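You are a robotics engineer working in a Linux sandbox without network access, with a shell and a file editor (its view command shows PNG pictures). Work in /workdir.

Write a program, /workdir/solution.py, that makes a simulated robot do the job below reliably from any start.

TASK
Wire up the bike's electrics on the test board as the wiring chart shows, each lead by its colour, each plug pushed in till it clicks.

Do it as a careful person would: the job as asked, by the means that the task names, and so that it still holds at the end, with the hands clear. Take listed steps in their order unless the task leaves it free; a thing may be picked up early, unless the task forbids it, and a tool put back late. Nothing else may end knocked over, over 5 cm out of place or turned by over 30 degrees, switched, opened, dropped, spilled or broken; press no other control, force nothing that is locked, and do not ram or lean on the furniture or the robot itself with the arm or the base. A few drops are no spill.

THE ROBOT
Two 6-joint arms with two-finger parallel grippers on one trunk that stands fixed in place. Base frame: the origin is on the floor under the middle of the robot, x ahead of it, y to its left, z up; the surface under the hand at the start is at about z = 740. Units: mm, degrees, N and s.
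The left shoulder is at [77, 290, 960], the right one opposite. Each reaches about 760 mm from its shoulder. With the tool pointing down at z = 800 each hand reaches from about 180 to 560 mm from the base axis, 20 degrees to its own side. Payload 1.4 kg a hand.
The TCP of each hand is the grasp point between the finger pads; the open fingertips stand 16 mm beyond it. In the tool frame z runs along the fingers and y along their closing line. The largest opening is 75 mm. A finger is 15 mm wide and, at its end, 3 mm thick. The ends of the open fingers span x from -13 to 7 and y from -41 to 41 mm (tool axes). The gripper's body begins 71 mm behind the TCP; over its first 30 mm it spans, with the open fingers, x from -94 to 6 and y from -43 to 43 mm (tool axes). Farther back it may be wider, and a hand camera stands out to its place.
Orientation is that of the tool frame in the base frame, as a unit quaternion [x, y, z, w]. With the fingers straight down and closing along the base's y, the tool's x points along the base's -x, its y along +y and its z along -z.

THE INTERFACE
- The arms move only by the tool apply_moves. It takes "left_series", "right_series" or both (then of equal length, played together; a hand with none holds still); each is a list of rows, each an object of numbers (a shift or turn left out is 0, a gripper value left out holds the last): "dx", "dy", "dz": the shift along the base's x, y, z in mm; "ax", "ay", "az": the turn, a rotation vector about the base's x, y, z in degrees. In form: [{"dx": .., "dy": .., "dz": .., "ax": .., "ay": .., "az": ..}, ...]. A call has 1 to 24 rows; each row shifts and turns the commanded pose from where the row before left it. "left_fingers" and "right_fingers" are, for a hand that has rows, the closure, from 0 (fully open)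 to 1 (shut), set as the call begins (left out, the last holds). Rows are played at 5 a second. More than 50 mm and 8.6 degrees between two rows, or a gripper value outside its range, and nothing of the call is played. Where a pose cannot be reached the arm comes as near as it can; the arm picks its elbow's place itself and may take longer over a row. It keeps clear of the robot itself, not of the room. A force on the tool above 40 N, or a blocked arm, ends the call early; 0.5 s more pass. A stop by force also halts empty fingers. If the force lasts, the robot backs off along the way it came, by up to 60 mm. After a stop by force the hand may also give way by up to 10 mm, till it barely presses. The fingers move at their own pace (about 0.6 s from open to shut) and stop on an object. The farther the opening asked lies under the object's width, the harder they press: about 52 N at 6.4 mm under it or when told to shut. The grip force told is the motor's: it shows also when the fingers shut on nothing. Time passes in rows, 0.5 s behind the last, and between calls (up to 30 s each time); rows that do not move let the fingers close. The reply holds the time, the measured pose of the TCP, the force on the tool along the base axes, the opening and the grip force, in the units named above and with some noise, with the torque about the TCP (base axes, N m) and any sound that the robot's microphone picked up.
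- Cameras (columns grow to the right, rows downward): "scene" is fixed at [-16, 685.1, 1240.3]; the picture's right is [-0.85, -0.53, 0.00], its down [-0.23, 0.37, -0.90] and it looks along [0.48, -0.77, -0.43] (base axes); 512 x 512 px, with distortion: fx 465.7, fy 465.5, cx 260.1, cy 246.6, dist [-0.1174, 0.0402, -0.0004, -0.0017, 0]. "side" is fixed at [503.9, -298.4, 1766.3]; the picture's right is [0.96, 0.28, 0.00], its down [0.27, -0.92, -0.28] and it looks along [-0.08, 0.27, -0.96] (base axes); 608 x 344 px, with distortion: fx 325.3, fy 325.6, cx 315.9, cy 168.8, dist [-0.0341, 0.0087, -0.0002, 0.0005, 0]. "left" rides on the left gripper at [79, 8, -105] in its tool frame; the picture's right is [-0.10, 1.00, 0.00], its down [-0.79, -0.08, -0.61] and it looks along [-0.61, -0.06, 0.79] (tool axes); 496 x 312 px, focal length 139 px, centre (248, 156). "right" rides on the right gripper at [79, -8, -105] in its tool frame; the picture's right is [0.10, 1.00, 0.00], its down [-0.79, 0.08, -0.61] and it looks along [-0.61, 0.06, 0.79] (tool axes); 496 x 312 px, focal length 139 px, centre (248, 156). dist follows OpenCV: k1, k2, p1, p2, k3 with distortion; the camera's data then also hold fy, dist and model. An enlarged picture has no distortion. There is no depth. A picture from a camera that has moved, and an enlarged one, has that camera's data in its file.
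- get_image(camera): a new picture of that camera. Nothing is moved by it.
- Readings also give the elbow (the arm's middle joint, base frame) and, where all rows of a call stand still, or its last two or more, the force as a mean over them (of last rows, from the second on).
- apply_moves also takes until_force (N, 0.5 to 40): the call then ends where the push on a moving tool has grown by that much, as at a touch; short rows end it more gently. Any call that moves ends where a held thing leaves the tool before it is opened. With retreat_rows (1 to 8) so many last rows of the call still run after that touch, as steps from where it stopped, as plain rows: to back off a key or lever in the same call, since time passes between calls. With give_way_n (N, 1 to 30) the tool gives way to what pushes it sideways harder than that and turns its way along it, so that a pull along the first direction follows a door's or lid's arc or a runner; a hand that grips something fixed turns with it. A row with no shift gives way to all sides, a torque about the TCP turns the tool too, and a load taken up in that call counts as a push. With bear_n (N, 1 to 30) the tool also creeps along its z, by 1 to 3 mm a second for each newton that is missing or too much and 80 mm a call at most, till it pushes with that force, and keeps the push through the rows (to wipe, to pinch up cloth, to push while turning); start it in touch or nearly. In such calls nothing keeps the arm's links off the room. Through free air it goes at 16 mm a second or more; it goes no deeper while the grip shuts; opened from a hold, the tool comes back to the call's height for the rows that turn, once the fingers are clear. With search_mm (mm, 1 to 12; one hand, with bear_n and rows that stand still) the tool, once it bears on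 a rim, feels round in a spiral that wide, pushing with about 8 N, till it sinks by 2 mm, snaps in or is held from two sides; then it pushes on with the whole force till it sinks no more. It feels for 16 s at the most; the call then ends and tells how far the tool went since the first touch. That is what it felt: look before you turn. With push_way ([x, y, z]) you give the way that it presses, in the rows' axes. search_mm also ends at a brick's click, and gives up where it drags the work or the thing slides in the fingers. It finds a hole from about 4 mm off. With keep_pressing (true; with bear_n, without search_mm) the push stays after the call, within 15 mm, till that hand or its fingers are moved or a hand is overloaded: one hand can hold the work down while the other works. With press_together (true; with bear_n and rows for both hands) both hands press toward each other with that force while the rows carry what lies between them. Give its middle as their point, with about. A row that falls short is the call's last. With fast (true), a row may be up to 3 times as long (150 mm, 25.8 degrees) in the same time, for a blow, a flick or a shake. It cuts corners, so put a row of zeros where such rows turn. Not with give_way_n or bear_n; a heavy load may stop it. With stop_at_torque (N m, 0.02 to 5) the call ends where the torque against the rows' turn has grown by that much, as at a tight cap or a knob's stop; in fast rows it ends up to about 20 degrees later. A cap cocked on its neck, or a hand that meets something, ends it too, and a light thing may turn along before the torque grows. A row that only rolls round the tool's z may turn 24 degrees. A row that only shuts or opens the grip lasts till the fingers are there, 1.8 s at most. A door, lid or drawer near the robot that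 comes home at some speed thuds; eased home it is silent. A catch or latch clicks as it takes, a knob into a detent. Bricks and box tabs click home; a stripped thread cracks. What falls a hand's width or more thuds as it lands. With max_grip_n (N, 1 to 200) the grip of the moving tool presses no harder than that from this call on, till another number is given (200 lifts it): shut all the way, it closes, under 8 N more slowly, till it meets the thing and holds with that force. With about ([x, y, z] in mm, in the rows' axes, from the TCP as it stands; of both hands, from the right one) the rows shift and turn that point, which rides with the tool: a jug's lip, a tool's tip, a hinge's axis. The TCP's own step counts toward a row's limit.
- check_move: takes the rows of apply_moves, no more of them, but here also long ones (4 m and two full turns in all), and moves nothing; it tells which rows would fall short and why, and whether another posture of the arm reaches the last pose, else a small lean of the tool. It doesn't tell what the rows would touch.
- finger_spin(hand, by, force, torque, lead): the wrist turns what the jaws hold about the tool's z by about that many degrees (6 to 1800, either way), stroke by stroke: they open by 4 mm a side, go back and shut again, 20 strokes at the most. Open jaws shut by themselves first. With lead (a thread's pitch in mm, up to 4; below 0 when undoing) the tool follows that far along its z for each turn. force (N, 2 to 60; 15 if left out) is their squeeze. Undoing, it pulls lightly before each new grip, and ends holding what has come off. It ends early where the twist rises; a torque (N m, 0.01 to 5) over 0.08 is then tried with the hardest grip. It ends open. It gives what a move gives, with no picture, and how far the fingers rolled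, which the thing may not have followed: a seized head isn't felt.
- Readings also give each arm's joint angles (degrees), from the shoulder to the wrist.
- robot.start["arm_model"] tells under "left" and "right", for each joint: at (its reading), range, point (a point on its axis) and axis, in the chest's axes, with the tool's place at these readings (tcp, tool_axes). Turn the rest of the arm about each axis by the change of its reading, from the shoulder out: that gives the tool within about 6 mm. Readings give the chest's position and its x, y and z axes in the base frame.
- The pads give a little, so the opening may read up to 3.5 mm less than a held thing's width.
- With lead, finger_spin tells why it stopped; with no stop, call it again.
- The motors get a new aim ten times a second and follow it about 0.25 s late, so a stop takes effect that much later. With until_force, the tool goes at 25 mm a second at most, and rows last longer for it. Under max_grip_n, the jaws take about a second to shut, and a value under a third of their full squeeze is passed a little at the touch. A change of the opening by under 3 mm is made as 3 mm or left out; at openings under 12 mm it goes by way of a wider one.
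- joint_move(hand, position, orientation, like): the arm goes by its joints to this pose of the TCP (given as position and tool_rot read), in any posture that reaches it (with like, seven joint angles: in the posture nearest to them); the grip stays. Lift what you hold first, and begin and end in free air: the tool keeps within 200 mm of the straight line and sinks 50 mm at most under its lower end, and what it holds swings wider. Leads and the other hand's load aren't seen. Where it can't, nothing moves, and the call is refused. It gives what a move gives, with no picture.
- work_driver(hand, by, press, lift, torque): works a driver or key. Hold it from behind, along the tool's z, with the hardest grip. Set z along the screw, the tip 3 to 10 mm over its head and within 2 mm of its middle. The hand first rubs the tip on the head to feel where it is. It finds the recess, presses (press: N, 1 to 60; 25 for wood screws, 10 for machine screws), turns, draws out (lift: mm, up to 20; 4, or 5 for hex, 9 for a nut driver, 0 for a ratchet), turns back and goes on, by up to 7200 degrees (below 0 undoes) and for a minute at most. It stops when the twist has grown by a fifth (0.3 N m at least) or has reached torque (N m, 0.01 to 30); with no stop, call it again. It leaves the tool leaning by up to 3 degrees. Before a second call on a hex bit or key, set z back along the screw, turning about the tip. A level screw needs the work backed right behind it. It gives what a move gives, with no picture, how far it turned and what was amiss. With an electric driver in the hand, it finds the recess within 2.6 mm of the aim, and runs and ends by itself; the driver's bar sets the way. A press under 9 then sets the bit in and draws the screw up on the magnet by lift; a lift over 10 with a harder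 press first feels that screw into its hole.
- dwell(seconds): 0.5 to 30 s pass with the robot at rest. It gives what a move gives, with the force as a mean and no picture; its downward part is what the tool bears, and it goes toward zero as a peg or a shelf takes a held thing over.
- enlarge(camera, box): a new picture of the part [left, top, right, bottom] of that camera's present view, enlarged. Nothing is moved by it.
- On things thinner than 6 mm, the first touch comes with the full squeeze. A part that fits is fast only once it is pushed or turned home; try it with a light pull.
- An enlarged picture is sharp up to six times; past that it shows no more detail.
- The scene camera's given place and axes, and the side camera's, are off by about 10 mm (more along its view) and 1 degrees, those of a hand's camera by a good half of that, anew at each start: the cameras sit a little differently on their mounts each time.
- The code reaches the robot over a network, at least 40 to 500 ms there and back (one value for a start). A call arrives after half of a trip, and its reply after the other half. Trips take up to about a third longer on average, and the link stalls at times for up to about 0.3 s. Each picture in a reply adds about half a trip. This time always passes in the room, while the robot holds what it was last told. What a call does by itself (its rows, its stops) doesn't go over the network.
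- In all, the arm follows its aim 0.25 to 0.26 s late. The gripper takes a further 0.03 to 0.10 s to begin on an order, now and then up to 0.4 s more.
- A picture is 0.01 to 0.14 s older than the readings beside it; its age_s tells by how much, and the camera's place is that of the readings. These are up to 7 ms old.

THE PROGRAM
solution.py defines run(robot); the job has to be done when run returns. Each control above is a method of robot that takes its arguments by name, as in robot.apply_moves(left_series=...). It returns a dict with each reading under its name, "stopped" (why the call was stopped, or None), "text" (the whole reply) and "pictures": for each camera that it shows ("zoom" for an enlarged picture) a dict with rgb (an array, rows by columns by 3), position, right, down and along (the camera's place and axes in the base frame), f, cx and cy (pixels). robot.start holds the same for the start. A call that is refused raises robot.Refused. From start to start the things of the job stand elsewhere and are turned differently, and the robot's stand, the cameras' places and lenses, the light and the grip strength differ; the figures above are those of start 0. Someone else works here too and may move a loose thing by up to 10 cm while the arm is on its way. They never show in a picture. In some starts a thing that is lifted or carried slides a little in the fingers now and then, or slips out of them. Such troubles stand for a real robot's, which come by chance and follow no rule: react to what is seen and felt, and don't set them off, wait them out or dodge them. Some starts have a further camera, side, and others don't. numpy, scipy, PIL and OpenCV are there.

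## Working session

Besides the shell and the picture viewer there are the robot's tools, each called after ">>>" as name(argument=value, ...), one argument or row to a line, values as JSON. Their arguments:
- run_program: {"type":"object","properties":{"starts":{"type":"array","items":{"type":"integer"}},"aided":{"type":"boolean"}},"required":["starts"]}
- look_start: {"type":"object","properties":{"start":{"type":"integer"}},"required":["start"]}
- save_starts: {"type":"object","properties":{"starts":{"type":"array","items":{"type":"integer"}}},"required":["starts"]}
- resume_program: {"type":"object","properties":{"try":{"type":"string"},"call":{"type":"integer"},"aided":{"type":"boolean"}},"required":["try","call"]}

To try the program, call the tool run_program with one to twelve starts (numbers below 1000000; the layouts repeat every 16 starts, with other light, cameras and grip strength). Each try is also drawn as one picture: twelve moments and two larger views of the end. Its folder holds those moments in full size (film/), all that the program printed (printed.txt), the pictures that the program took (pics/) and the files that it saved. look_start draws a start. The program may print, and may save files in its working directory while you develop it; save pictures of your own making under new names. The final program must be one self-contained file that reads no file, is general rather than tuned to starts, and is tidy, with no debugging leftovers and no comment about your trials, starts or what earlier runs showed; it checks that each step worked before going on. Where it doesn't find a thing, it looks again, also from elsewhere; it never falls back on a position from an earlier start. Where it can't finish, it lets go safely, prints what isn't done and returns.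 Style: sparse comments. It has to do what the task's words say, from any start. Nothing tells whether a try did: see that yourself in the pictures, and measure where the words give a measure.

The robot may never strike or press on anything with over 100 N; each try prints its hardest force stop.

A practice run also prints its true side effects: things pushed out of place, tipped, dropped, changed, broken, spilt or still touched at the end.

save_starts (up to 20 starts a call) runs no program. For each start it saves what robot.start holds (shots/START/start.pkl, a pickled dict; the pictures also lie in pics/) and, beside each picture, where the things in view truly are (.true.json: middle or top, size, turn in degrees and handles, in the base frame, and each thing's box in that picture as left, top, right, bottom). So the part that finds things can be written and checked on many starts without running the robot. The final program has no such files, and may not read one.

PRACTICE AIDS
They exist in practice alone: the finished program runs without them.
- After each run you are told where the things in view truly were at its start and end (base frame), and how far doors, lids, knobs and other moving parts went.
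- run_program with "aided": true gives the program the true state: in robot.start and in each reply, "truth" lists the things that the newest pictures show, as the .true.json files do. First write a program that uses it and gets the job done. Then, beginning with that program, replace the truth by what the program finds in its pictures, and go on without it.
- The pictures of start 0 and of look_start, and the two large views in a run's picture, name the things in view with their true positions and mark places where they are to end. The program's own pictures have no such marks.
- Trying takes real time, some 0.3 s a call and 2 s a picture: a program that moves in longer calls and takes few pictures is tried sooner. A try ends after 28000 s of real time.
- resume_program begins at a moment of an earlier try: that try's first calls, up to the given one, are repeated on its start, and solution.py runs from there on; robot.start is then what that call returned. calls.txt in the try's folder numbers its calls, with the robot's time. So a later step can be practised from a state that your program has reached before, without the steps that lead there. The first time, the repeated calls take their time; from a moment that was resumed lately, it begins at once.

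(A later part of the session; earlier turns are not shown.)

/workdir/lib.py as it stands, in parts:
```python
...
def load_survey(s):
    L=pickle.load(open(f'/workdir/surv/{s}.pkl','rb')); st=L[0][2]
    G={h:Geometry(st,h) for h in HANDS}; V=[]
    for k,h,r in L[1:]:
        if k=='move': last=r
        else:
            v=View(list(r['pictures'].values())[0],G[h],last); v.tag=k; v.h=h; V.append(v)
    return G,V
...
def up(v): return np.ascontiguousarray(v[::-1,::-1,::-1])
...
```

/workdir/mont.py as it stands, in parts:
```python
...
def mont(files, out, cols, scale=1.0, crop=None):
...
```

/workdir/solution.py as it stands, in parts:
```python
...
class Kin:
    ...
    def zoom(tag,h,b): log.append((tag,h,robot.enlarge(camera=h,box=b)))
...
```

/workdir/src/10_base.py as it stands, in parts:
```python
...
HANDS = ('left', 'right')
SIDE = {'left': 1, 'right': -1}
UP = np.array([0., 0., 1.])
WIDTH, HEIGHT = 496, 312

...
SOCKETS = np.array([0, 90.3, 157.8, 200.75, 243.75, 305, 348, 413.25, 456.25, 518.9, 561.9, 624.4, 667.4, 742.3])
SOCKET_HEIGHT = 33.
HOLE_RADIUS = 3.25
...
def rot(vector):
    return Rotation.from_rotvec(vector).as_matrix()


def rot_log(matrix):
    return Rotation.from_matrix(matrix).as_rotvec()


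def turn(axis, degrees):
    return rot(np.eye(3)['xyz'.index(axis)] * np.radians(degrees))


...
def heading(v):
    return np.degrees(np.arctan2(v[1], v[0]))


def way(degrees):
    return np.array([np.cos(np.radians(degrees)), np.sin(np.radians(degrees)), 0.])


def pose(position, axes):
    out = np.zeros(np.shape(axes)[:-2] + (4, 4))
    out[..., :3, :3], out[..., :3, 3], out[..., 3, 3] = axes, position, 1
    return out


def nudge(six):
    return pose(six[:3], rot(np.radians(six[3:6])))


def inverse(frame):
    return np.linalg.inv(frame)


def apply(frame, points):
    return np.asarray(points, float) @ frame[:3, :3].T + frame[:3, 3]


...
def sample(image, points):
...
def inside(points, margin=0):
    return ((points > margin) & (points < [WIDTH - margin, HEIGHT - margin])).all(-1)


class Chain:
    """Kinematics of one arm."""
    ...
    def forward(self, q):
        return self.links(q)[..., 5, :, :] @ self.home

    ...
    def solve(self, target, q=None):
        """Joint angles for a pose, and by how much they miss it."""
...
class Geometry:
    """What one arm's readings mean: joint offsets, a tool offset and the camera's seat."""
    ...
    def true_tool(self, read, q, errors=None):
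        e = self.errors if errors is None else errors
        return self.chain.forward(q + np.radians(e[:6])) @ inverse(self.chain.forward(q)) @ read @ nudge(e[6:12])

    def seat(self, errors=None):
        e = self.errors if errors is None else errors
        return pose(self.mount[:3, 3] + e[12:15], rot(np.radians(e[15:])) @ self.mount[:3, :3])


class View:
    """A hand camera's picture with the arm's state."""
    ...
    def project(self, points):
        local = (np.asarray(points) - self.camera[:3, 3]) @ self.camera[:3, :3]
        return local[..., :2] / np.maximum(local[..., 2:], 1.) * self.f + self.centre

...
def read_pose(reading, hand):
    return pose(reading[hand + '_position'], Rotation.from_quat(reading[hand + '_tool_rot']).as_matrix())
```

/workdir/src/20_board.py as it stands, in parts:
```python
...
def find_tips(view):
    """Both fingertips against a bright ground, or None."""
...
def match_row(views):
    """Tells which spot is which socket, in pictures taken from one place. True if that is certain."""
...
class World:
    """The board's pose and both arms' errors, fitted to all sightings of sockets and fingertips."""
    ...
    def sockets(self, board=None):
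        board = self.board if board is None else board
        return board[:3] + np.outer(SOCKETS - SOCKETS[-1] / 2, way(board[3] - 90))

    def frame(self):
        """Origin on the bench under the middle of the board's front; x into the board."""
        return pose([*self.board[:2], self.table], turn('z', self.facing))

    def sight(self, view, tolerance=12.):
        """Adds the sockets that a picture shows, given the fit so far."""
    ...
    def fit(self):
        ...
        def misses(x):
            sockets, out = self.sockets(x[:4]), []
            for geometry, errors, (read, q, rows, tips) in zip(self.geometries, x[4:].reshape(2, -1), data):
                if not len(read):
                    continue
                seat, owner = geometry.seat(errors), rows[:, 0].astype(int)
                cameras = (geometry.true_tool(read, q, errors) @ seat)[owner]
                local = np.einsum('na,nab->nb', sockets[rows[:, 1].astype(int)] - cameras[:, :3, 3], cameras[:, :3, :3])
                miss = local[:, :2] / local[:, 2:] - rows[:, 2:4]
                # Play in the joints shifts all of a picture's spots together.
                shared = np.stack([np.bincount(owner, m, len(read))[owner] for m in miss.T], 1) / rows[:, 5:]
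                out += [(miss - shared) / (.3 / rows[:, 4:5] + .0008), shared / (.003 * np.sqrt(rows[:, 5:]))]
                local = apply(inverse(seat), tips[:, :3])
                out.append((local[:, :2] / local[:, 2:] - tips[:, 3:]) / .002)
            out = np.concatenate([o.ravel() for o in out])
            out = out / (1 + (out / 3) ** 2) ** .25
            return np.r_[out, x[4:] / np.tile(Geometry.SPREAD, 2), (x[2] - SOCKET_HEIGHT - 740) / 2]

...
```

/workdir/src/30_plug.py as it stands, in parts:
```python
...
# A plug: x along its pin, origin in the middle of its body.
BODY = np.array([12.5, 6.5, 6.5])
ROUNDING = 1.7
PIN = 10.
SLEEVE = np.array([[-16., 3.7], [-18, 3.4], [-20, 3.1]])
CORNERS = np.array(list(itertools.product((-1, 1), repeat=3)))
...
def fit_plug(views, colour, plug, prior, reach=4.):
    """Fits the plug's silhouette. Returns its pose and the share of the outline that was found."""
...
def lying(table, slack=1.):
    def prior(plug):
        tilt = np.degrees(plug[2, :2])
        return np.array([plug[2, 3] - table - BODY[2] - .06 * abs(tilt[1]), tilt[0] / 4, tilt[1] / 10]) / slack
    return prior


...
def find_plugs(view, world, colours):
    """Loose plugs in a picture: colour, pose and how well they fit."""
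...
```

```bash
cd /workdir && cat lib.py solution.py mont.py
```

```text
import glob as _g
exec(''.join(open(f).read() for f in sorted(_g.glob('/workdir/src/*.py'))))
import pickle,json
from mont import mont
np.set_printoptions(precision=2,suppress=True,linewidth=220)
def load_survey(s):
    L=pickle.load(open(f'/workdir/surv/{s}.pkl','rb')); st=L[0][2]
    G={h:Geometry(st,h) for h in HANDS}; V=[]
    for k,h,r in L[1:]:
        if k=='move': last=r
        else:
            v=View(list(r['pictures'].values())[0],G[h],last); v.tag=k; v.h=h; V.append(v)
    return G,V
def calib_survey(s):
    G,V=load_survey(s); W=World([G[h] for h in HANDS]); ok=[]
    for v in V:
        if v.tag=='chart':
            v.tips=find_tips(v)
            if v.tips is not None: W.views.append(v)
    for h in HANDS:
        B=[v for v in V if v.tag=='board' and v.h==h]; ok.append(match_row(B)); W.views+=B
    W.fit()
    for v in V:
        if v.tag in('cal','tips','top'):
            v.update(); W.sight(v); W.fit()
    for v in V: v.update()
    return W,V,ok
def up(v): return np.ascontiguousarray(v[::-1,::-1,::-1])
def quick_survey(s):
    G,V=load_survey(s); W=World([G[h] for h in HANDS]); W.board,E=pickle.load(open(f'/workdir/surv/cal{s}.pkl','rb'))
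    for g,e in zip(W.geometries,E): g.errors=e
    for v in V: v.update()
    for h in HANDS:
        wh=[]
        for v in V:
            if v.h==h and v.tag=='board':
                for side in(9,-9):
                    p=v.project(W.sockets()+[0,side,0]); wh+=list(sample(v.rgb,p[inside(p,5)]))
        G[h].white=np.median(wh,0)
    return W,V
def truth(s):
    T={}
    for c in('scene','side','left','right'):
        for t in json.load(open(f'/workdir/shots/{s}/pics/000_{c}.true.json'))['things']:
            if 'plug' in t['name']: T[(t['name'].split()[0],*t['centre'])]=t['yaw']+90
    return T
def draw_plug(im,v,plug,k=1,col=(0,255,255)):
    pts,n,r=outline(v,plug); px,off=rim_distance(v,plug,pts,n,r)
    for p in px+n*off[:,None]: cv2.circle(im,tuple((p*k).astype(int)),0 if k<3 else 1,col,-1)
    a,b=v.project(apply(plug,[[12.5,0,0],[22.5,0,0]]))*k; cv2.line(im,tuple(a.astype(int)),tuple(b.astype(int)),(255,0,255),1)
import numpy as np
from scipy.spatial.transform import Rotation as Rot
def rotv(v):
    v=np.asarray(v,float); a=np.linalg.norm(v)
    if a<1e-12: return np.eye(3)
    k=v/a; K=np.array([[0,-k[2],k[1]],[k[2],0,-k[0]],[-k[1],k[0],0]])
    return np.eye(3)+np.sin(a)*K+(1-np.cos(a))*K@K
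def logr(M): return Rot.from_matrix(M).as_rotvec()
def tool(yaw,tilt,roll=0):
    return rotv([0,0,np.radians(yaw)])@rotv([np.radians(roll),0,0])@rotv([0,-np.radians(tilt),0])@np.diag([-1.,1,-1])
class Kin:
    def __init__(s,start,h):
        m=start['arm_model'][h]; k=[0,1,3,4,5,6]; s.k=k
        o=np.array(start['chest position'])
        s.at=np.radians(np.array(m['at'])[k]); s.rng=np.radians(np.array(m['range'])[k])
        s.pt=np.array(m['point'])[k]+o; s.ax=np.array(m['axis'])[k]; s.ax/=np.linalg.norm(s.ax,axis=1)[:,None]
        s.p0=np.array(m['tcp'])+o; s.R0=Rot.from_matrix(np.array(m['tool_axes']).T).as_matrix()
    def fk(s,q,jac=False):
        R=np.eye(3);t=np.zeros(3);A=[];P=[]
        for a,p,d in zip(s.ax,s.pt,q-s.at):
            A.append(R@a);P.append(R@p+t)
            Q=rotv(a*d); t=t+R@(p-Q@p); R=R@Q
        p=R@s.p0+t
        if not jac: return p,R@s.R0
        A=np.array(A);P=np.array(P)
        return p,R@s.R0,np.r_[np.cross(A,p-P).T,A.T],P
    def ik(s,p,R,q=None):
        q=np.radians([20,25,100,50,90,0]) if q is None else q.copy()
        W=np.r_[1,1,1,200,200,200]
        for i in range(60):
            pp,RR,J,_=s.fk(q,True)
            e=np.r_[p-pp,logr(R@RR.T)]*W; J=J*W[:,None]
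            if np.linalg.norm(e)<.3: break
            d=J.T@np.linalg.solve(J@J.T+100*np.eye(6),e)
            q=np.clip(q+d*min(1,.4/np.abs(d).max()),s.rng[:,0],s.rng[:,1])
        return q,np.linalg.norm(e)
import pickle
def run(robot):
    s=robot.start; log=[('start',None,s)]
    cmd={h:(np.array(s[h+'_position']),Rot.from_quat(s[h+'_tool_rot']).as_matrix()) for h in('left','right')}
    def goto(tg,still=1):
        n=1;D={}
        for h,(p,q) in tg.items():
            d=np.array(p)-cmd[h][0]; rv=np.degrees(logr(q@cmd[h][1].T))
            n=max(n,int(np.ceil(np.linalg.norm(d)/40)),int(np.ceil(np.linalg.norm(rv)/8))); D[h]=np.r_[d,rv]; cmd[h]=(np.array(p,float),q)
        r=robot.apply_moves(**{h+'_series':[dict(zip(('dx','dy','dz','ax','ay','az'),map(float,v/n)))]*n+[{}]*still for h,v in D.items()})
        log.append(('move',dict(cmd),r)); return r
    def both(x,y,z,yaw,tilt): goto({'left':([x,y,z],tool(yaw,tilt)),'right':([x,-y,z],tool(-yaw,tilt))})
    def zoom(tag,h,b): log.append((tag,h,robot.enlarge(camera=h,box=b)))
    both(370,170,1000,0,70)
    for h in('left','right'):
        log.append(('chartfull',h,robot.get_image(camera=h)))
        zoom('chart',h,[100,20,348,176] if h=='left' else [148,20,396,176])
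    both(380,170,940,0,45)
    for h in('left','right'):
        for u in(20,149,278): zoom('board',h,[u,30,u+198,154])
    both(330,200,900,0,0)
    for h in('left','right'): zoom('tips',h,[178,96,318,184])
    both(400,200,950,0,0)
    for h in('left','right'): zoom('top',h,[100,0,396,186])
    goto({'right':([280,-400,1000],tool(0,10))})
    P=[(370,300,830,20,40),(370,150,815,-25,35),(380,-20,830,0,40),(350,60,900,25,25)]
    for x,y,z,yaw,tilt in P:
        goto({'left':([x,y,z],tool(yaw,tilt))}); zoom('cal','left',[149,70,347,194])
    goto({'left':([280,400,1000],tool(0,10))})
    for x,y,z,yaw,tilt in P:
        goto({'right':([x,-y,z],tool(-yaw,tilt))}); zoom('cal','right',[149,70,347,194])
    pickle.dump(log,open('log.pkl','wb'))
import sys, cv2, numpy as np
def mont(files, out, cols, scale=1.0, crop=None):
    ims=[]
    for f in files:
        im=cv2.imread(f) if isinstance(f,str) else f
        if crop: im=im[crop[1]:crop[3],crop[0]:crop[2]]
        if scale!=1: im=cv2.resize(im,None,fx=scale,fy=scale,interpolation=cv2.INTER_CUBIC if scale>1 else cv2.INTER_AREA)
        ims.append(im)
    h=max(i.shape[0] for i in ims); w=max(i.shape[1] for i in ims)
    rows=(len(ims)+cols-1)//cols
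    M=np.zeros((rows*h,cols*w,3),np.uint8)
    for k,i in enumerate(ims):
        M[(k//cols)*h:(k//cols)*h+i.shape[0],(k%cols)*w:(k%cols)*w+i.shape[1]]=i
    cv2.imwrite(out,M)
if __name__=='__main__':
    mont(sys.argv[4:],sys.argv[1],int(sys.argv[2]),float(sys.argv[3]))
```

View /workdir/start0/pics/000_scene.png

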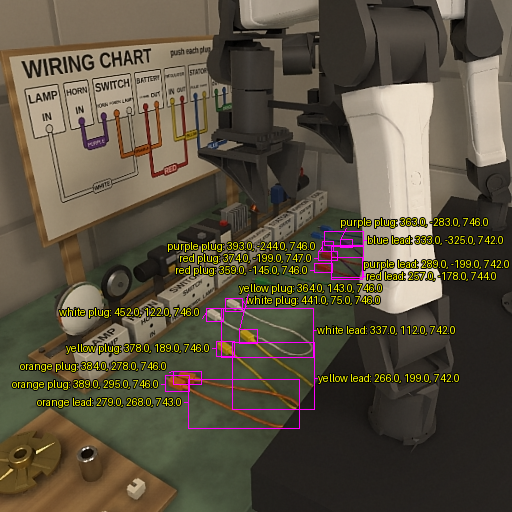

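View /workdir/start0/pics/000_side.png

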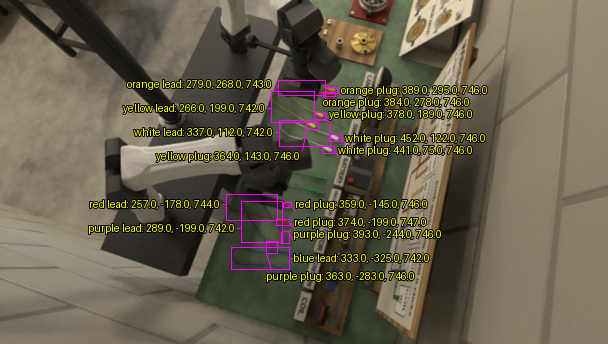

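```bash
cd /workdir && sed -i 's/SOCKET_HEIGHT = 33\./SOCKET_HEIGHT = 37.8/' src/10_base.py && sed -i 's/, 773)/, BENCH + SOCKET_HEIGHT)/g; s/SOCKET_HEIGHT - 740/SOCKET_HEIGHT - BENCH/' src/20_board.py && sed -i 's/^WIDTH, HEIGHT = 496, 312/WIDTH, HEIGHT = 496, 312\nBENCH = 740./' src/10_base.py && sed -i 's/BODY = np.array(\[12.5, 6.5, 6.5\])/BODY = np.array([12.87, 6.45, 6.45])/; s/ROUNDING = 1.7/ROUNDING = 2.47/; s/\[\[-16., 3.7\], \[-18, 3.4\], \[-20, 3.1\]\]/[[-16., 3.62], [-18, 3.32], [-20, 3.02]]/' src/30_plug.py && cat > t7.py <<'E'
from lib import *
G,V=load_survey(0)
print([(v.tag,v.h) for v in V])
ims=[up(v.rgb) for v in V if v.h=='left' and v.tag in('chart','top','cal','tips')]
mont(ims,'v/a.png',2)
L=pickle.load(open('surv/0.pkl','rb'))
print(L[1][2]['text']); print(L[1][2].keys())
print(L[0][2]['arm_model']['left'])
E
python3 t7.py
```

```text
[('chartfull', 'left'), ('chart', 'left'), ('chartfull', 'right'), ('chart', 'right'), ('board', 'left'), ('board', 'left'), ('board', 'left'), ('board', 'right'), ('board', 'right'), ('board', 'right'), ('tips', 'left'), ('tips', 'right'), ('top', 'left'), ('top', 'right'), ('cal', 'left'), ('cal', 'left'), ('cal', 'left'), ('cal', 'left'), ('cal', 'right'), ('cal', 'right'), ('cal', 'right'), ('cal', 'right')]
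t: 2.6
left_position: [371.6, 170.1, 1000.2]
left_tool_rot: [0.0, 0.821, -0.002, 0.571]
left_force: [1.4, -0.1, -1.1]
left_wrist_torque: [-0.04, -0.01, -0.06]
left_grip_width: 75.0
left_gripper_force: 0.0
left_joint angles: [37.1, -26.1, 0.0, 145.1, -4.2, 124.2, 14.8]
left_elbow: [-16.9, 358.1, 1196.9]
right_position: [371.1, -170.1, 999.0]
right_tool_rot: [0.002, 0.821, 0.0, 0.571]
right_force: [1.6, 1.5, 1.5]
right_wrist_torque: [-0.01, 0.06, 0.02]
right_grip_width: 75.0
right_gripper_force: 0.1
right_joint angles: [37.3, -26.0, 0.0, 145.3, -4.4, 124.7, 15.0]
right_elbow: [-16.1, -358.0, 1196.9]
left joints allow a turn about the tool's z of: [130.0, -100.0]
right joints allow a turn about the tool's z of: [100.0, -130.0]
chest position: [-0.1, -0.1, 960.0]
chest axes: [[1.0, 0.0, 0.0], [0.0, 1.0, 0.0], [0.0, 0.0, 1.0]]
dict_keys(['stopped', 'text', 't', 'left_position', 'left_tool_rot', 'left_force', 'left_wrist_torque', 'left_grip_width', 'left_gripper_force', 'left_joint angles', 'left_elbow', 'right_position', 'right_tool_rot', 'right_force', 'right_wrist_torque', 'right_grip_width', 'right_gripper_force', 'right_joint angles', 'right_elbow', "left joints allow a turn about the tool's z of", "right joints allow a turn about the tool's z of", 'chest position', 'chest axes', 'pictures'])
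{'at': [29.63, 13.62, 0.0, 81.73, 84.38, 90.14, 29.41], 'range': [[-148.0, 173.0], [-88.0, 118.0], [0.0, 0.0], [2.0, 175.0], [-88.0, 88.0], [2.0, 178.0], [-118.0, 118.0]], 'point': [[60.0, 300.0, -40.9], [77.4, 290.1, 0.0], [77.4, 290.1, 0.0], [131.4, 259.3, 256.6], [348.3, 136.0, 293.5], [383.0, 116.3, 219.6], [348.8, 135.8, 184.2]], 'axis': [[0.0, 0.0, -1.0], [0.4945, 0.8692, 0.0], [0.0, 0.0, 0.0], [0.4945, 0.8692, 0.0], [0.4945, 0.8692, 0.0], [0.8692, -0.4944, 0.0047], [-0.0052, 0.0002, 1.0]], 'slides': [False, False, False, False, False, False, False], 'tcp': [305.5, 135.9, 52.9], 'tool_axes': [[-1.0, 0.0039, -0.0053], [0.0039, 1.0, -0.0002], [0.0052, -0.0002, -1.0]]}
```

View /workdir/v/a.png

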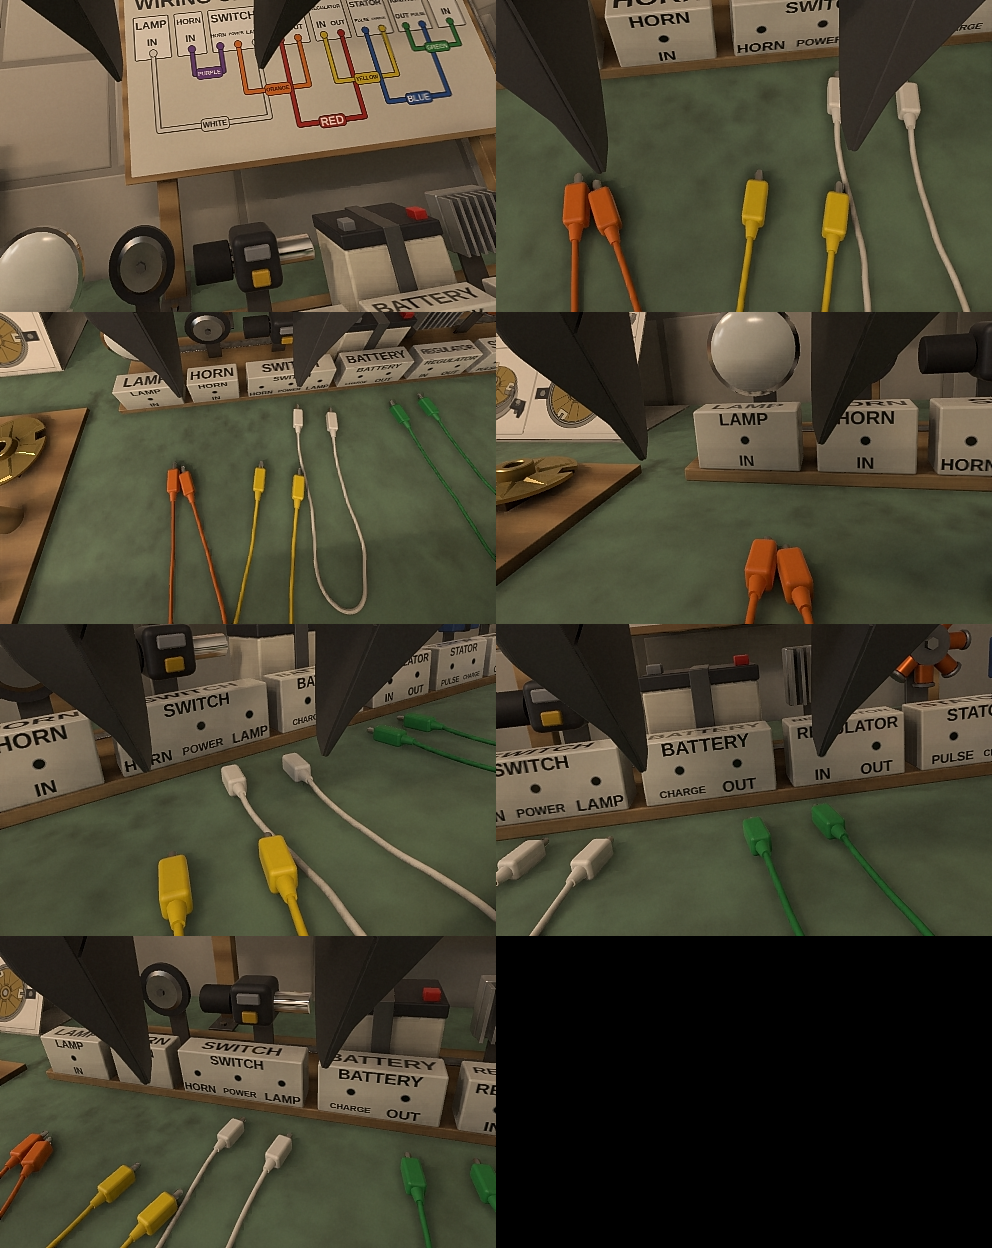

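```bash
cd /workdir && ls runs | tail -3; ls runs/$(ls runs | tail -1)/pics | head -8; head -8 runs/$(ls runs | tail -1)/calls.txt | cut -c1-200; df -h . | tail -1
cat > src/40_arm.py <<'E'


class Arm:
    """One arm, moved in terms of where its tool truly is."""

    def __init__(self, rig, hand):
        self.rig, self.hand, self.side = rig, hand, SIDE[hand]
        self.geometry = Geometry(rig.reading, hand)
        self.chain = self.geometry.chain
        self.aim = self.read

    @property
    def read(self):
        return read_pose(self.rig.reading, self.hand)

    @property
    def q(self):
        return np.radians(self.rig.reading[self.hand + '_joint angles'])[Chain.JOINTS]

    @property
    def tool(self):
        return self.geometry.true_tool(self.read, self.q)

    @property
    def opening(self):
        return self.rig.reading[self.hand + '_grip_width']

    @property
    def force(self):
        return np.array(self.rig.reading[self.hand + '_force'])

    def reading_at(self, target):
        errors = self.geometry.errors
        flange = target @ inverse(nudge(errors[6:12]))
        q, _ = self.chain.solve(flange)
        return self.chain.forward(q - np.radians(errors[:6])) @ inverse(self.chain.forward(q)) @ flange

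    def reaches(self, target):
        q, miss = self.chain.solve(self.reading_at(target))
        return miss < 1 and (q - self.chain.range[:, 0]).min() > .06 and (self.chain.range[:, 1] - q).min() > .06

    def look(self, box=None):
        if box is None:
            picture = self.rig.robot.get_image(camera=self.hand)['pictures'][self.hand]
        else:
            picture = self.rig.robot.enlarge(camera=self.hand, box=[int(b) for b in box])['pictures']['zoom']
        return View(picture, self.geometry, self.rig.reading)

    def look_at(self, points, margin=15., narrowest=84):
        """An enlarged picture that holds the points with a margin in millimetres."""
        camera = self.tool @ self.geometry.seat()
        local = apply(inverse(camera), np.reshape(points, (-1, 3)))
        depth = np.maximum(local[:, 2:], 20)
        pixels = local[:, :2] / depth * FOCAL + [WIDTH / 2, HEIGHT / 2]
        low, high = (pixels - margin * FOCAL / depth).min(0), (pixels + margin * FOCAL / depth).max(0)
        size = np.array([WIDTH, HEIGHT]) * np.clip(((high - low) / [WIDTH, HEIGHT]).max(), narrowest / WIDTH, 1)
        corner = np.clip((low + high - size) / 2, 0, [WIDTH, HEIGHT] - size)
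        return self.look(np.r_[corner, corner + size].round())

    def move(self, *targets, **options):
        return self.rig.play({self: [self.reading_at(t) for t in targets]}, **options)

    def settle(self, target, within=.7, tries=3, **options):
        """Makes up for sag and friction until the tool is there."""
        wanted = self.reading_at(target)
        for _ in range(tries):
            gap = difference(wanted, self.read)
            if np.linalg.norm(gap[:3]) < within and np.linalg.norm(gap[3:]) < 1.5 * within:
                break
            if self.rig.play({self: [displaced(self.aim, gap)]}, **options)['stopped']:
                break

    def grip(self, opening, **options):
        closure = float(np.clip(1 - opening / 75, 0, 1))
        return self.rig.send({self: [np.zeros(6)] * 4}, **{self.hand + '_fingers': closure}, **options)


def difference(a, b):
    return np.r_[a[:3, 3] - b[:3, 3], np.degrees(rot_log(a[:3, :3] @ b[:3, :3].T))]


def displaced(frame, step):
    return pose(frame[:3, 3] + step[:3], rot(np.radians(step[3:])) @ frame[:3, :3])


def shifted(frame, shift):
    return pose(frame[:3, 3] + shift, frame[:3, :3])


class Rig:
    """The robot's two arms and its latest reading."""

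    def __init__(self, robot):
        self.robot, self.reading = robot, robot.start
        self.arms = [Arm(self, hand) for hand in HANDS]
        self.left, self.right = self.arms

    def send(self, steps, **options):
        series = {arm.hand + '_series': [dict(zip(('dx', 'dy', 'dz', 'ax', 'ay', 'az'), map(float, row))) for row in rows]
                  for arm, rows in steps.items()}
        self.reading = self.robot.apply_moves(**series, **options)
        for arm, rows in steps.items():
            for row in rows:
                arm.aim = displaced(arm.aim, row)
            if self.reading['stopped'] or 'bear_n' in options:
                arm.aim = arm.read
        return self.reading

    def play(self, paths, pace=40., still=1, opening=None, **options):
        """Leads the arms through the poses, given as readings."""
        steps = {}
        for arm, path in paths.items():
            steps[arm] = []
            for start, end in zip([arm.aim] + path, path):
                gap = difference(end, start)
                count = int(max(np.linalg.norm(gap[:3]) / pace, np.linalg.norm(gap[3:]) / 8)) + 1
                steps[arm] += [gap / count] * count
            if opening is not None:
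                options[arm.hand + '_fingers'] = float(np.clip(1 - opening / 75, 0, 1))
        total = max(len(rows) for rows in steps.values()) + still
        steps = {arm: rows + [np.zeros(6)] * (total - len(rows)) for arm, rows in steps.items()}
        for first in range(0, total, 24):
            if self.send({arm: rows[first:first + 24] for arm, rows in steps.items()}, **options)['stopped']:
                break
        return self.reading

    def mirrored(self, x, y, z, yaw, tilt):
        self.play({arm: [arm.reading_at(tool([x, arm.side * y, z], arm.side * yaw, tilt))] for arm in self.arms})
E
sed -i 's/^BENCH = 740\./FOCAL = 138.8\nBENCH = 740./' src/10_base.py
mkdir -p dev && cat > dev/log.py <<'E'


import pickle as _pickle, traceback as _traceback, time as _time
LOG = []
def note(kind, **data):
    LOG.append(('note', kind, data))
class Logged:
    def __init__(self, robot):
        self.robot, self.start, self.Refused = robot, robot.start, robot.Refused
        self.n = 0
        LOG.append(('start', {}, self.strip(robot.start)))
    def strip(self, r):
        r = dict(r)
        r['pictures'] = {k: {a: b for a, b in p.items() if a != 'rgb'} for k, p in r.get('pictures', {}).items()}
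        return r
    def __getattr__(self, name):
        def call(**kw):
            try:
                r = getattr(self.robot, name)(**kw)
            except self.Refused as e:
                LOG.append((name, kw, {'refused': str(e)}))
                raise
            self.n += 1
            LOG.append((name, kw, self.strip(r)))
            return r
        return call
_run = run
def run(robot):
    try:
        _run(Logged(robot))
    except Exception:
        print(_traceback.format_exc()[-900:])
    finally:
        _pickle.dump(LOG, open('log.pkl', 'wb'))
E
cat > dev/survey.py <<'E'


def white_of(views, world):
    samples = []
    for view in views:
        for side in (9, -9):
            pixels = view.project(world.sockets() + side * way(world.facing + 90))
            samples += list(sample(view.rgb, pixels[inside(pixels, 5)]))
    return np.median(samples, 0)


def park(arm):
    arm.move(tool([280, arm.side * 400, 1000], 0, 10))


def survey(rig):
    world = World([arm.geometry for arm in rig.arms])
    rig.mirrored(370, 170, 1000, 0, 70)
    for arm in rig.arms:
        view = arm.look([124 - 24 * arm.side, 20, 372 - 24 * arm.side, 176])
        view.tips = find_tips(view)
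        if view.tips is not None:
            world.views.append(view)
    rig.mirrored(380, 170, 940, 0, 45)
    rows = {arm: [arm.look([u, 30, u + 198, 154]) for u in (20, 149, 278)] for arm in rig.arms}
    for arm, views in rows.items():
        assert match_row(views)
        world.views += views
    world.fit()
    for arm, views in rows.items():
        arm.geometry.white = white_of(views, world)
    for arm, other in (rig.arms, rig.arms[::-1]):
        park(other)
        for x, y, z, yaw, tilt in ((350, 60, 900, 25, 25), (380, -20, 830, 0, 40), (370, 150, 815, -25, 35), (370, 300, 830, 20, 40)):
            arm.move(tool([x, arm.side * y, z], arm.side * yaw, tilt))
            world.sight(arm.look([149, 70, 347, 194]))
            world.fit()
    return world
E
cat > dev/e1.py <<'E'


def run(robot):
    rig = Rig(robot)
    L = rig.left
    world = survey(rig)
    park(rig.right)
    print(world.board.round(1))
    def scene(points, size):
        pic = robot.start['pictures']['scene']
        R = np.c_[pic['right'], pic['down'], pic['along']]
        c = (np.array(points) - pic['position']) @ R
        u = c[:2] / c[2] * pic['f'] + [pic['cx'], pic['cy']]
        robot.enlarge(camera='scene', box=[int(u[0] - size), int(u[1] - size), int(u[0] + size), int(u[1] + size)])
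    for opening in (0, 75):
        L.move(tool([300, 400, 950], 48, 0, 34), opening=opening, still=3)
        note('profile', tool=L.tool, opening=L.opening)
        scene(apply(L.tool, [-20, 0, -35]), 70)
    scene(apply(L.tool, [0, 0, 0]), 43)
    L.move(tool([300, 400, 950], -42, -34, 0), opening=25, still=3)
    note('profile', tool=L.tool, opening=L.opening)
    scene(apply(L.tool, [0, 0, -35]), 70)
    L.move(tool([400, 200, 950], 0, 0), opening=75)
    view = L.look([100, 0, 396, 186])
    plugs = find_plugs(view, world, ['white', 'yellow'])
    for c, p, s in plugs:
        print(c, p[:3, 3].round(1), round(heading(p[:3, 0])), round(s, 2))
    plug = max([p for c, p, s in plugs if c == 'white' and s > .5], key=lambda p: -p[1, 3])
    def grasp(plug, height):
        t = tool([0, 0, 0], heading(plug[:3, 0]), 30)
        low = t[:3, :3] @ [4, 0, 15]
        return shifted(t, np.r_[apply(plug, [-3, 0, 0])[:2], world.table + height] - low)
    L.move(grasp(plug, 35), opening=30, still=2)
    view = L.look_at(plug[:3, 3], 30)
    plug, share = fit_plug([view], 'white', plug, lying(world.table))
    note('plug', plug=plug, tool=L.tool)
    print('close', plug[:3, 3].round(1), round(heading(plug[:3, 0])), share, L.opening)
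    L.move(grasp(plug, 16), pace=15)
    for k in range(3):
        print('gap', difference(grasp(plug, 16), L.tool).round(1), L.force)
        L.settle(grasp(plug, 16), within=.3, tries=1)
    print('gap', difference(grasp(plug, 16), L.tool).round(1), L.force)
    for k in range(8):
        rig.play({L: [shifted(L.aim, [0, 0, -3])]})
        print('down', 13 - 3 * k, difference(L.tool, grasp(plug, 0)).round(1), L.force)
    L.look_at(plug[:3, 3], 30)
    scene(plug[:3, 3], 43)
    rig.play({L: [shifted(L.aim, [0, 0, 5])]})
    print('up', difference(L.tool, grasp(plug, 0)).round(1), L.force)
    r = L.grip(0)
    print('shut', L.opening, r['left_gripper_force'], difference(L.tool, grasp(plug, 0)).round(1), L.force)
    L.look_at(plug[:3, 3], 30)
    held = inverse(L.tool) @ plug
    L.move(shifted(L.tool, [-10, 0, 32]), pace=15)
    view = L.look_at(apply(L.tool, held[:3, 3]), 30)
    scene(apply(L.tool, held[:3, 3]), 43)
    guess = L.tool @ held
    fitted, share = fit_plug([view], 'white', guess, lambda p: difference(p, guess) / [3, 3, 3, 5, 5, 5])
    print('held', difference(fitted, guess).round(1), share, L.opening)
    note('held', plug=fitted, tool=L.tool)
    held = inverse(L.tool) @ fitted
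    def before(gap):
        return pose(world.sockets()[4] - (BODY[0] + PIN + gap) * way(world.facing), turn('z', world.facing)) @ inverse(held)
    L.move(before(25), pace=25)
    view = L.look_at([apply(L.tool, held[:3, 3]), world.sockets()[4]], 25)
    world.sight(view)
    print(view.holes, view.project(world.sockets()[4]))
    world.fit()
    L.move(before(5), pace=15)
    L.settle(before(5))
    print('gap', difference(before(5), L.tool).round(1), L.force)
    view = L.look_at([apply(L.tool, held[:3, 3]), world.sockets()[4]], 15)
    scene(apply(L.tool, held[:3, 3]), 43)
    for k in range(10):
        r = rig.play({L: [shifted(L.aim, 3 * way(world.facing))]})
        print('in', 3 * k + 3, difference(L.tool, before(0)).round(1), L.force, r['stopped'], [l for l in r['text'].split('\n') if 'sound' in l or 'click' in l])
        if r['stopped']:
            break
    note('keys', keys=list(r.keys()))
    L.look_at([apply(L.tool, held[:3, 3]), world.sockets()[4]], 15)
    scene(apply(L.tool, held[:3, 3]), 43)
    L.aim = L.aim
    rig.play({L: [L.read]})
    L.grip(30)
    L.move(shifted(L.tool, [-30, 0, 40]), pace=15)
    L.look_at(world.sockets()[4], 50)
E
cat > mk.sh <<'E'
#!/bin/bash
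cat src/*.py "$@" dev/log.py > solution.py
python3 -c "import ast;ast.parse(open('solution.py').read())"
E
chmod +x mk.sh; ./mk.sh dev/survey.py dev/e1.py
```

```text
006_start13
006_start14
006_start15
000_left.json
000_left.png
000_right.json
000_right.png
000_scene.json
000_scene.png
000_side.json
000_side.png
1 2.6 s apply_moves
2 2.7 s get_image
3 2.8 s enlarge
4 2.9 s get_image
5 3.0 s enlarge
6 4.7 s apply_moves
7 4.8 s enlarge
8 4.9 s enlarge
/dev/vda        252G  2.1G   80G   3% /
```

>>> run_program(
  starts=[0],
)

```text
start 0: the program ran to its end; ended at 76 s after 82 calls; force stops 0; side effects: none; picture: runs/007_start0/film.png
truly, at the start (base frame, mm): white lead middle [337.0, 112.0, 742.0]; white plug middle [452.0, 122.0, 746.0], turned -103.0 degrees; white plug middle [441.0, 75.0, 746.0], turned -103.0 degrees; purple lead middle [289.0, -199.0, 742.0]; purple plug middle [393.0, -244.0, 746.0], turned -128.0 degrees; purple plug middle [363.0, -283.0, 746.0], turned -120.0 degrees; orange lead middle [279.0, 268.0, 743.0]; orange plug middle [389.0, 295.0, 746.0], turned -87.0 degrees; orange plug middle [384.0, 278.0, 746.0], turned -71.0 degrees; red lead middle [257.0, -178.0, 744.0]; red plug middle [359.0, -145.0, 746.0], turned -92.0 degrees; red plug middle [374.0, -199.0, 747.0], turned -90.0 degrees; yellow lead middle [266.0, 199.0, 742.0]; yellow plug middle [378.0, 189.0, 746.0], turned -104.0 degrees; yellow plug middle [364.0, 143.0, 746.0], turned -109.0 degrees; blue lead middle [333.0, -325.0, 742.0]
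truly, at the end (base frame, mm): white lead middle [350.0, 92.0, 742.0]; white plug middle [452.0, 122.0, 746.0], turned -103.0 degrees; white plug middle [465.0, 83.0, 746.0], turned -90.0 degrees; purple lead middle [289.0, -199.0, 742.0]; purple plug middle [393.0, -244.0, 746.0], turned -128.0 degrees; purple plug middle [363.0, -283.0, 746.0], turned -120.0 degrees; orange lead middle [279.0, 268.0, 743.0]; orange plug middle [389.0, 295.0, 746.0], turned -87.0 degrees; orange plug middle [384.0, 278.0, 746.0], turned -71.0 degrees; red lead middle [257.0, -178.0, 744.0]; red plug middle [359.0, -145.0, 746.0], turned -92.0 degrees; red plug middle [374.0, -199.0, 747.0], turned -90.0 degrees; yellow lead middle [266.0, 199.0, 742.0]; yellow plug middle [378.0, 189.0, 746.0], turned -104.0 degrees; yellow plug middle [364.0, 143.0, 746.0], turned -109.0 degrees; blue lead middle [333.0, -325.0, 742.0]
[476.7 -50.6 773.6  -0.8]
white [438.4 111.9 742.6] -14 0.99
white [427.2  64.8 742.3] -13 0.98
yellow [350.8 134.3 742.6] -20 0.97
yellow [365.6 180.6 742.3] -15 0.97
close [428.5  67.4 743.4] -13 0.9534883720930233 29.7
gap [-1.1  0.5 -3.6  0.3  0.   0.3] [-0.9 -0.7  1.2]
gap [ 0.1 -0.9  0.5 -0.2  0.1 -0.1] [-0.1 -0.9  1.5]
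gap [ 1.  -0.6  1.5 -0.4  0.1 -0.2] [1.5 0.4 0.1]
gap [ 0.2 -0.3  0.8 -0.1 -0.2 -0.1] [-1.1  1.3 -0.6]
down 13 [ 1.1  0.1 13.3  0.   0.   0.2] [ 4.5 -3.6 -0.4]
down 10 [ 1.6 -1.2 11.6 -0.1 -0.1  0.1] [ 0.5 -0.3  0.7]
down 7 [ 1.2 -1.2  9.1 -0.1 -0.2  0.1] [0.3 0.9 1.5]
down 4 [ 0.8 -0.8  5.3 -0.1 -0.1  0.1] [ 0.3 -0.1  0.8]
down 1 [ 1.3 -0.8  4.2 -0.1 -0.1  0.2] [-4.1  2.8  4.4]
down -2 [ 1.2 -0.9  4.2 -0.1 -0.2  0.2] [-1.8  0.4  4.1]
down -5 [ 1.2 -0.8  3.9 -0.1 -0.2  0.2] [-2.2  1.8  5.8]
down -8 [ 1.2 -0.9  3.7 -0.1 -0.2  0.2] [-3.6  1.4  8.6]
up [ 1.1 -0.9  4.1 -0.1 -0.2  0.2] [-2.6  1.1  4.9]
shut 12.1 52.0 [ 2.1 -1.8  4.1 -0.5 -0.4  0.1] [-1.2  0.6  4.7]
held [-0.7 -1.3  0.8 -2.1  1.1  0.9] 0.6857142857142857 12.1
{3: array([435.33401596, 216.99897402]), 4: array([265.35339128, 223.63437158]), 5: array([ 36.93856833, 232.75416635])} [267.31663216 215.43154512]
gap [-0.5  0.   0.4  0.2 -0.1  0. ] [-6.   2.3  0.6]
in 3 [-2.2  0.4 -0.4 -0.2 -0.  -0.1] [-2.2  0.5  0.4] None []
in 6 [ 0.9 -0.2  0.2 -0.2  0.1 -0.1] [-3.2  1.1  0.6] None []
in 9 [ 2.1 -0.5 -1.  -0.1  0.5 -0.2] [-2.4  0.6 -0.1] None []
in 12 [ 2.4 -0.4 -2.2 -0.1  0.9 -0.4] [-3.1  1.9 -0.2] None []
in 15 [ 2.9 -0.1 -3.3  0.1  1.5 -0.5] [-3.2  1.   0.1] None []
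in 18 [ 3.2  0.1 -4.4  0.3  2.  -0.7] [-4.1  1.1  0.2] None []
in 21 [ 3.4  0.  -5.   0.3  2.7 -0.8] [-4.6  2.2  0.6] None []
in 24 [ 3.7  0.2 -6.1  0.3  3.3 -0.9] [-4.3  1.4  0.7] None []
in 27 [ 4.   0.6 -6.7  0.5  4.  -1.1] [-6.1  1.   0.9] None []
in 30 [ 4.4  0.8 -7.8  0.6  4.6 -1.1] [-5.3  0.3  1. ] None []
```

```bash
cd /workdir && ls runs/007_start0/pics | grep png | tr '\n' ' '; python3 -c "
from mont import *
import glob,json
fs=[f for f in sorted(glob.glob('runs/007_start0/pics/*zoom.png')) if cv2.imread(f).shape[1]!=496]
print(fs, cv2.imread(fs[0]).shape)
mont(fs[:4],'v/a.png',2)
mont(fs[4:],'v/b.png',2)
fs=[f for f in sorted(glob.glob('runs/007_start0/pics/*zoom.png')) if cv2.imread(f).shape[1]==496]
mont([cv2.imread(f)[::-1,::-1] for f in fs[-8:]],'v/c.png',2)
"
```

```text
000_left.png 000_right.png 000_scene.png 000_side.png 002_zoom.png 003_zoom.png 005_zoom.png 006_zoom.png 007_zoom.png 008_zoom.png 009_zoom.png 010_zoom.png 014_zoom.png 017_zoom.png 019_zoom.png 021_zoom.png 025_zoom.png 027_zoom.png 030_zoom.png 032_zoom.png 036_zoom.png 038_zoom.png 039_zoom.png 042_zoom.png 044_zoom.png 046_zoom.png 061_zoom.png 062_zoom.png 066_zoom.png 068_zoom.png 069_zoom.png 072_zoom.png 075_zoom.png 076_zoom.png 089_zoom.png 090_zoom.png 095_zoom.png ['runs/007_start0/pics/036_zoom.png', 'runs/007_start0/pics/038_zoom.png', 'runs/007_start0/pics/039_zoom.png', 'runs/007_start0/pics/042_zoom.png', 'runs/007_start0/pics/062_zoom.png', 'runs/007_start0/pics/069_zoom.png', 'runs/007_start0/pics/076_zoom.png', 'runs/007_start0/pics/090_zoom.png'] (512, 512, 3)
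```

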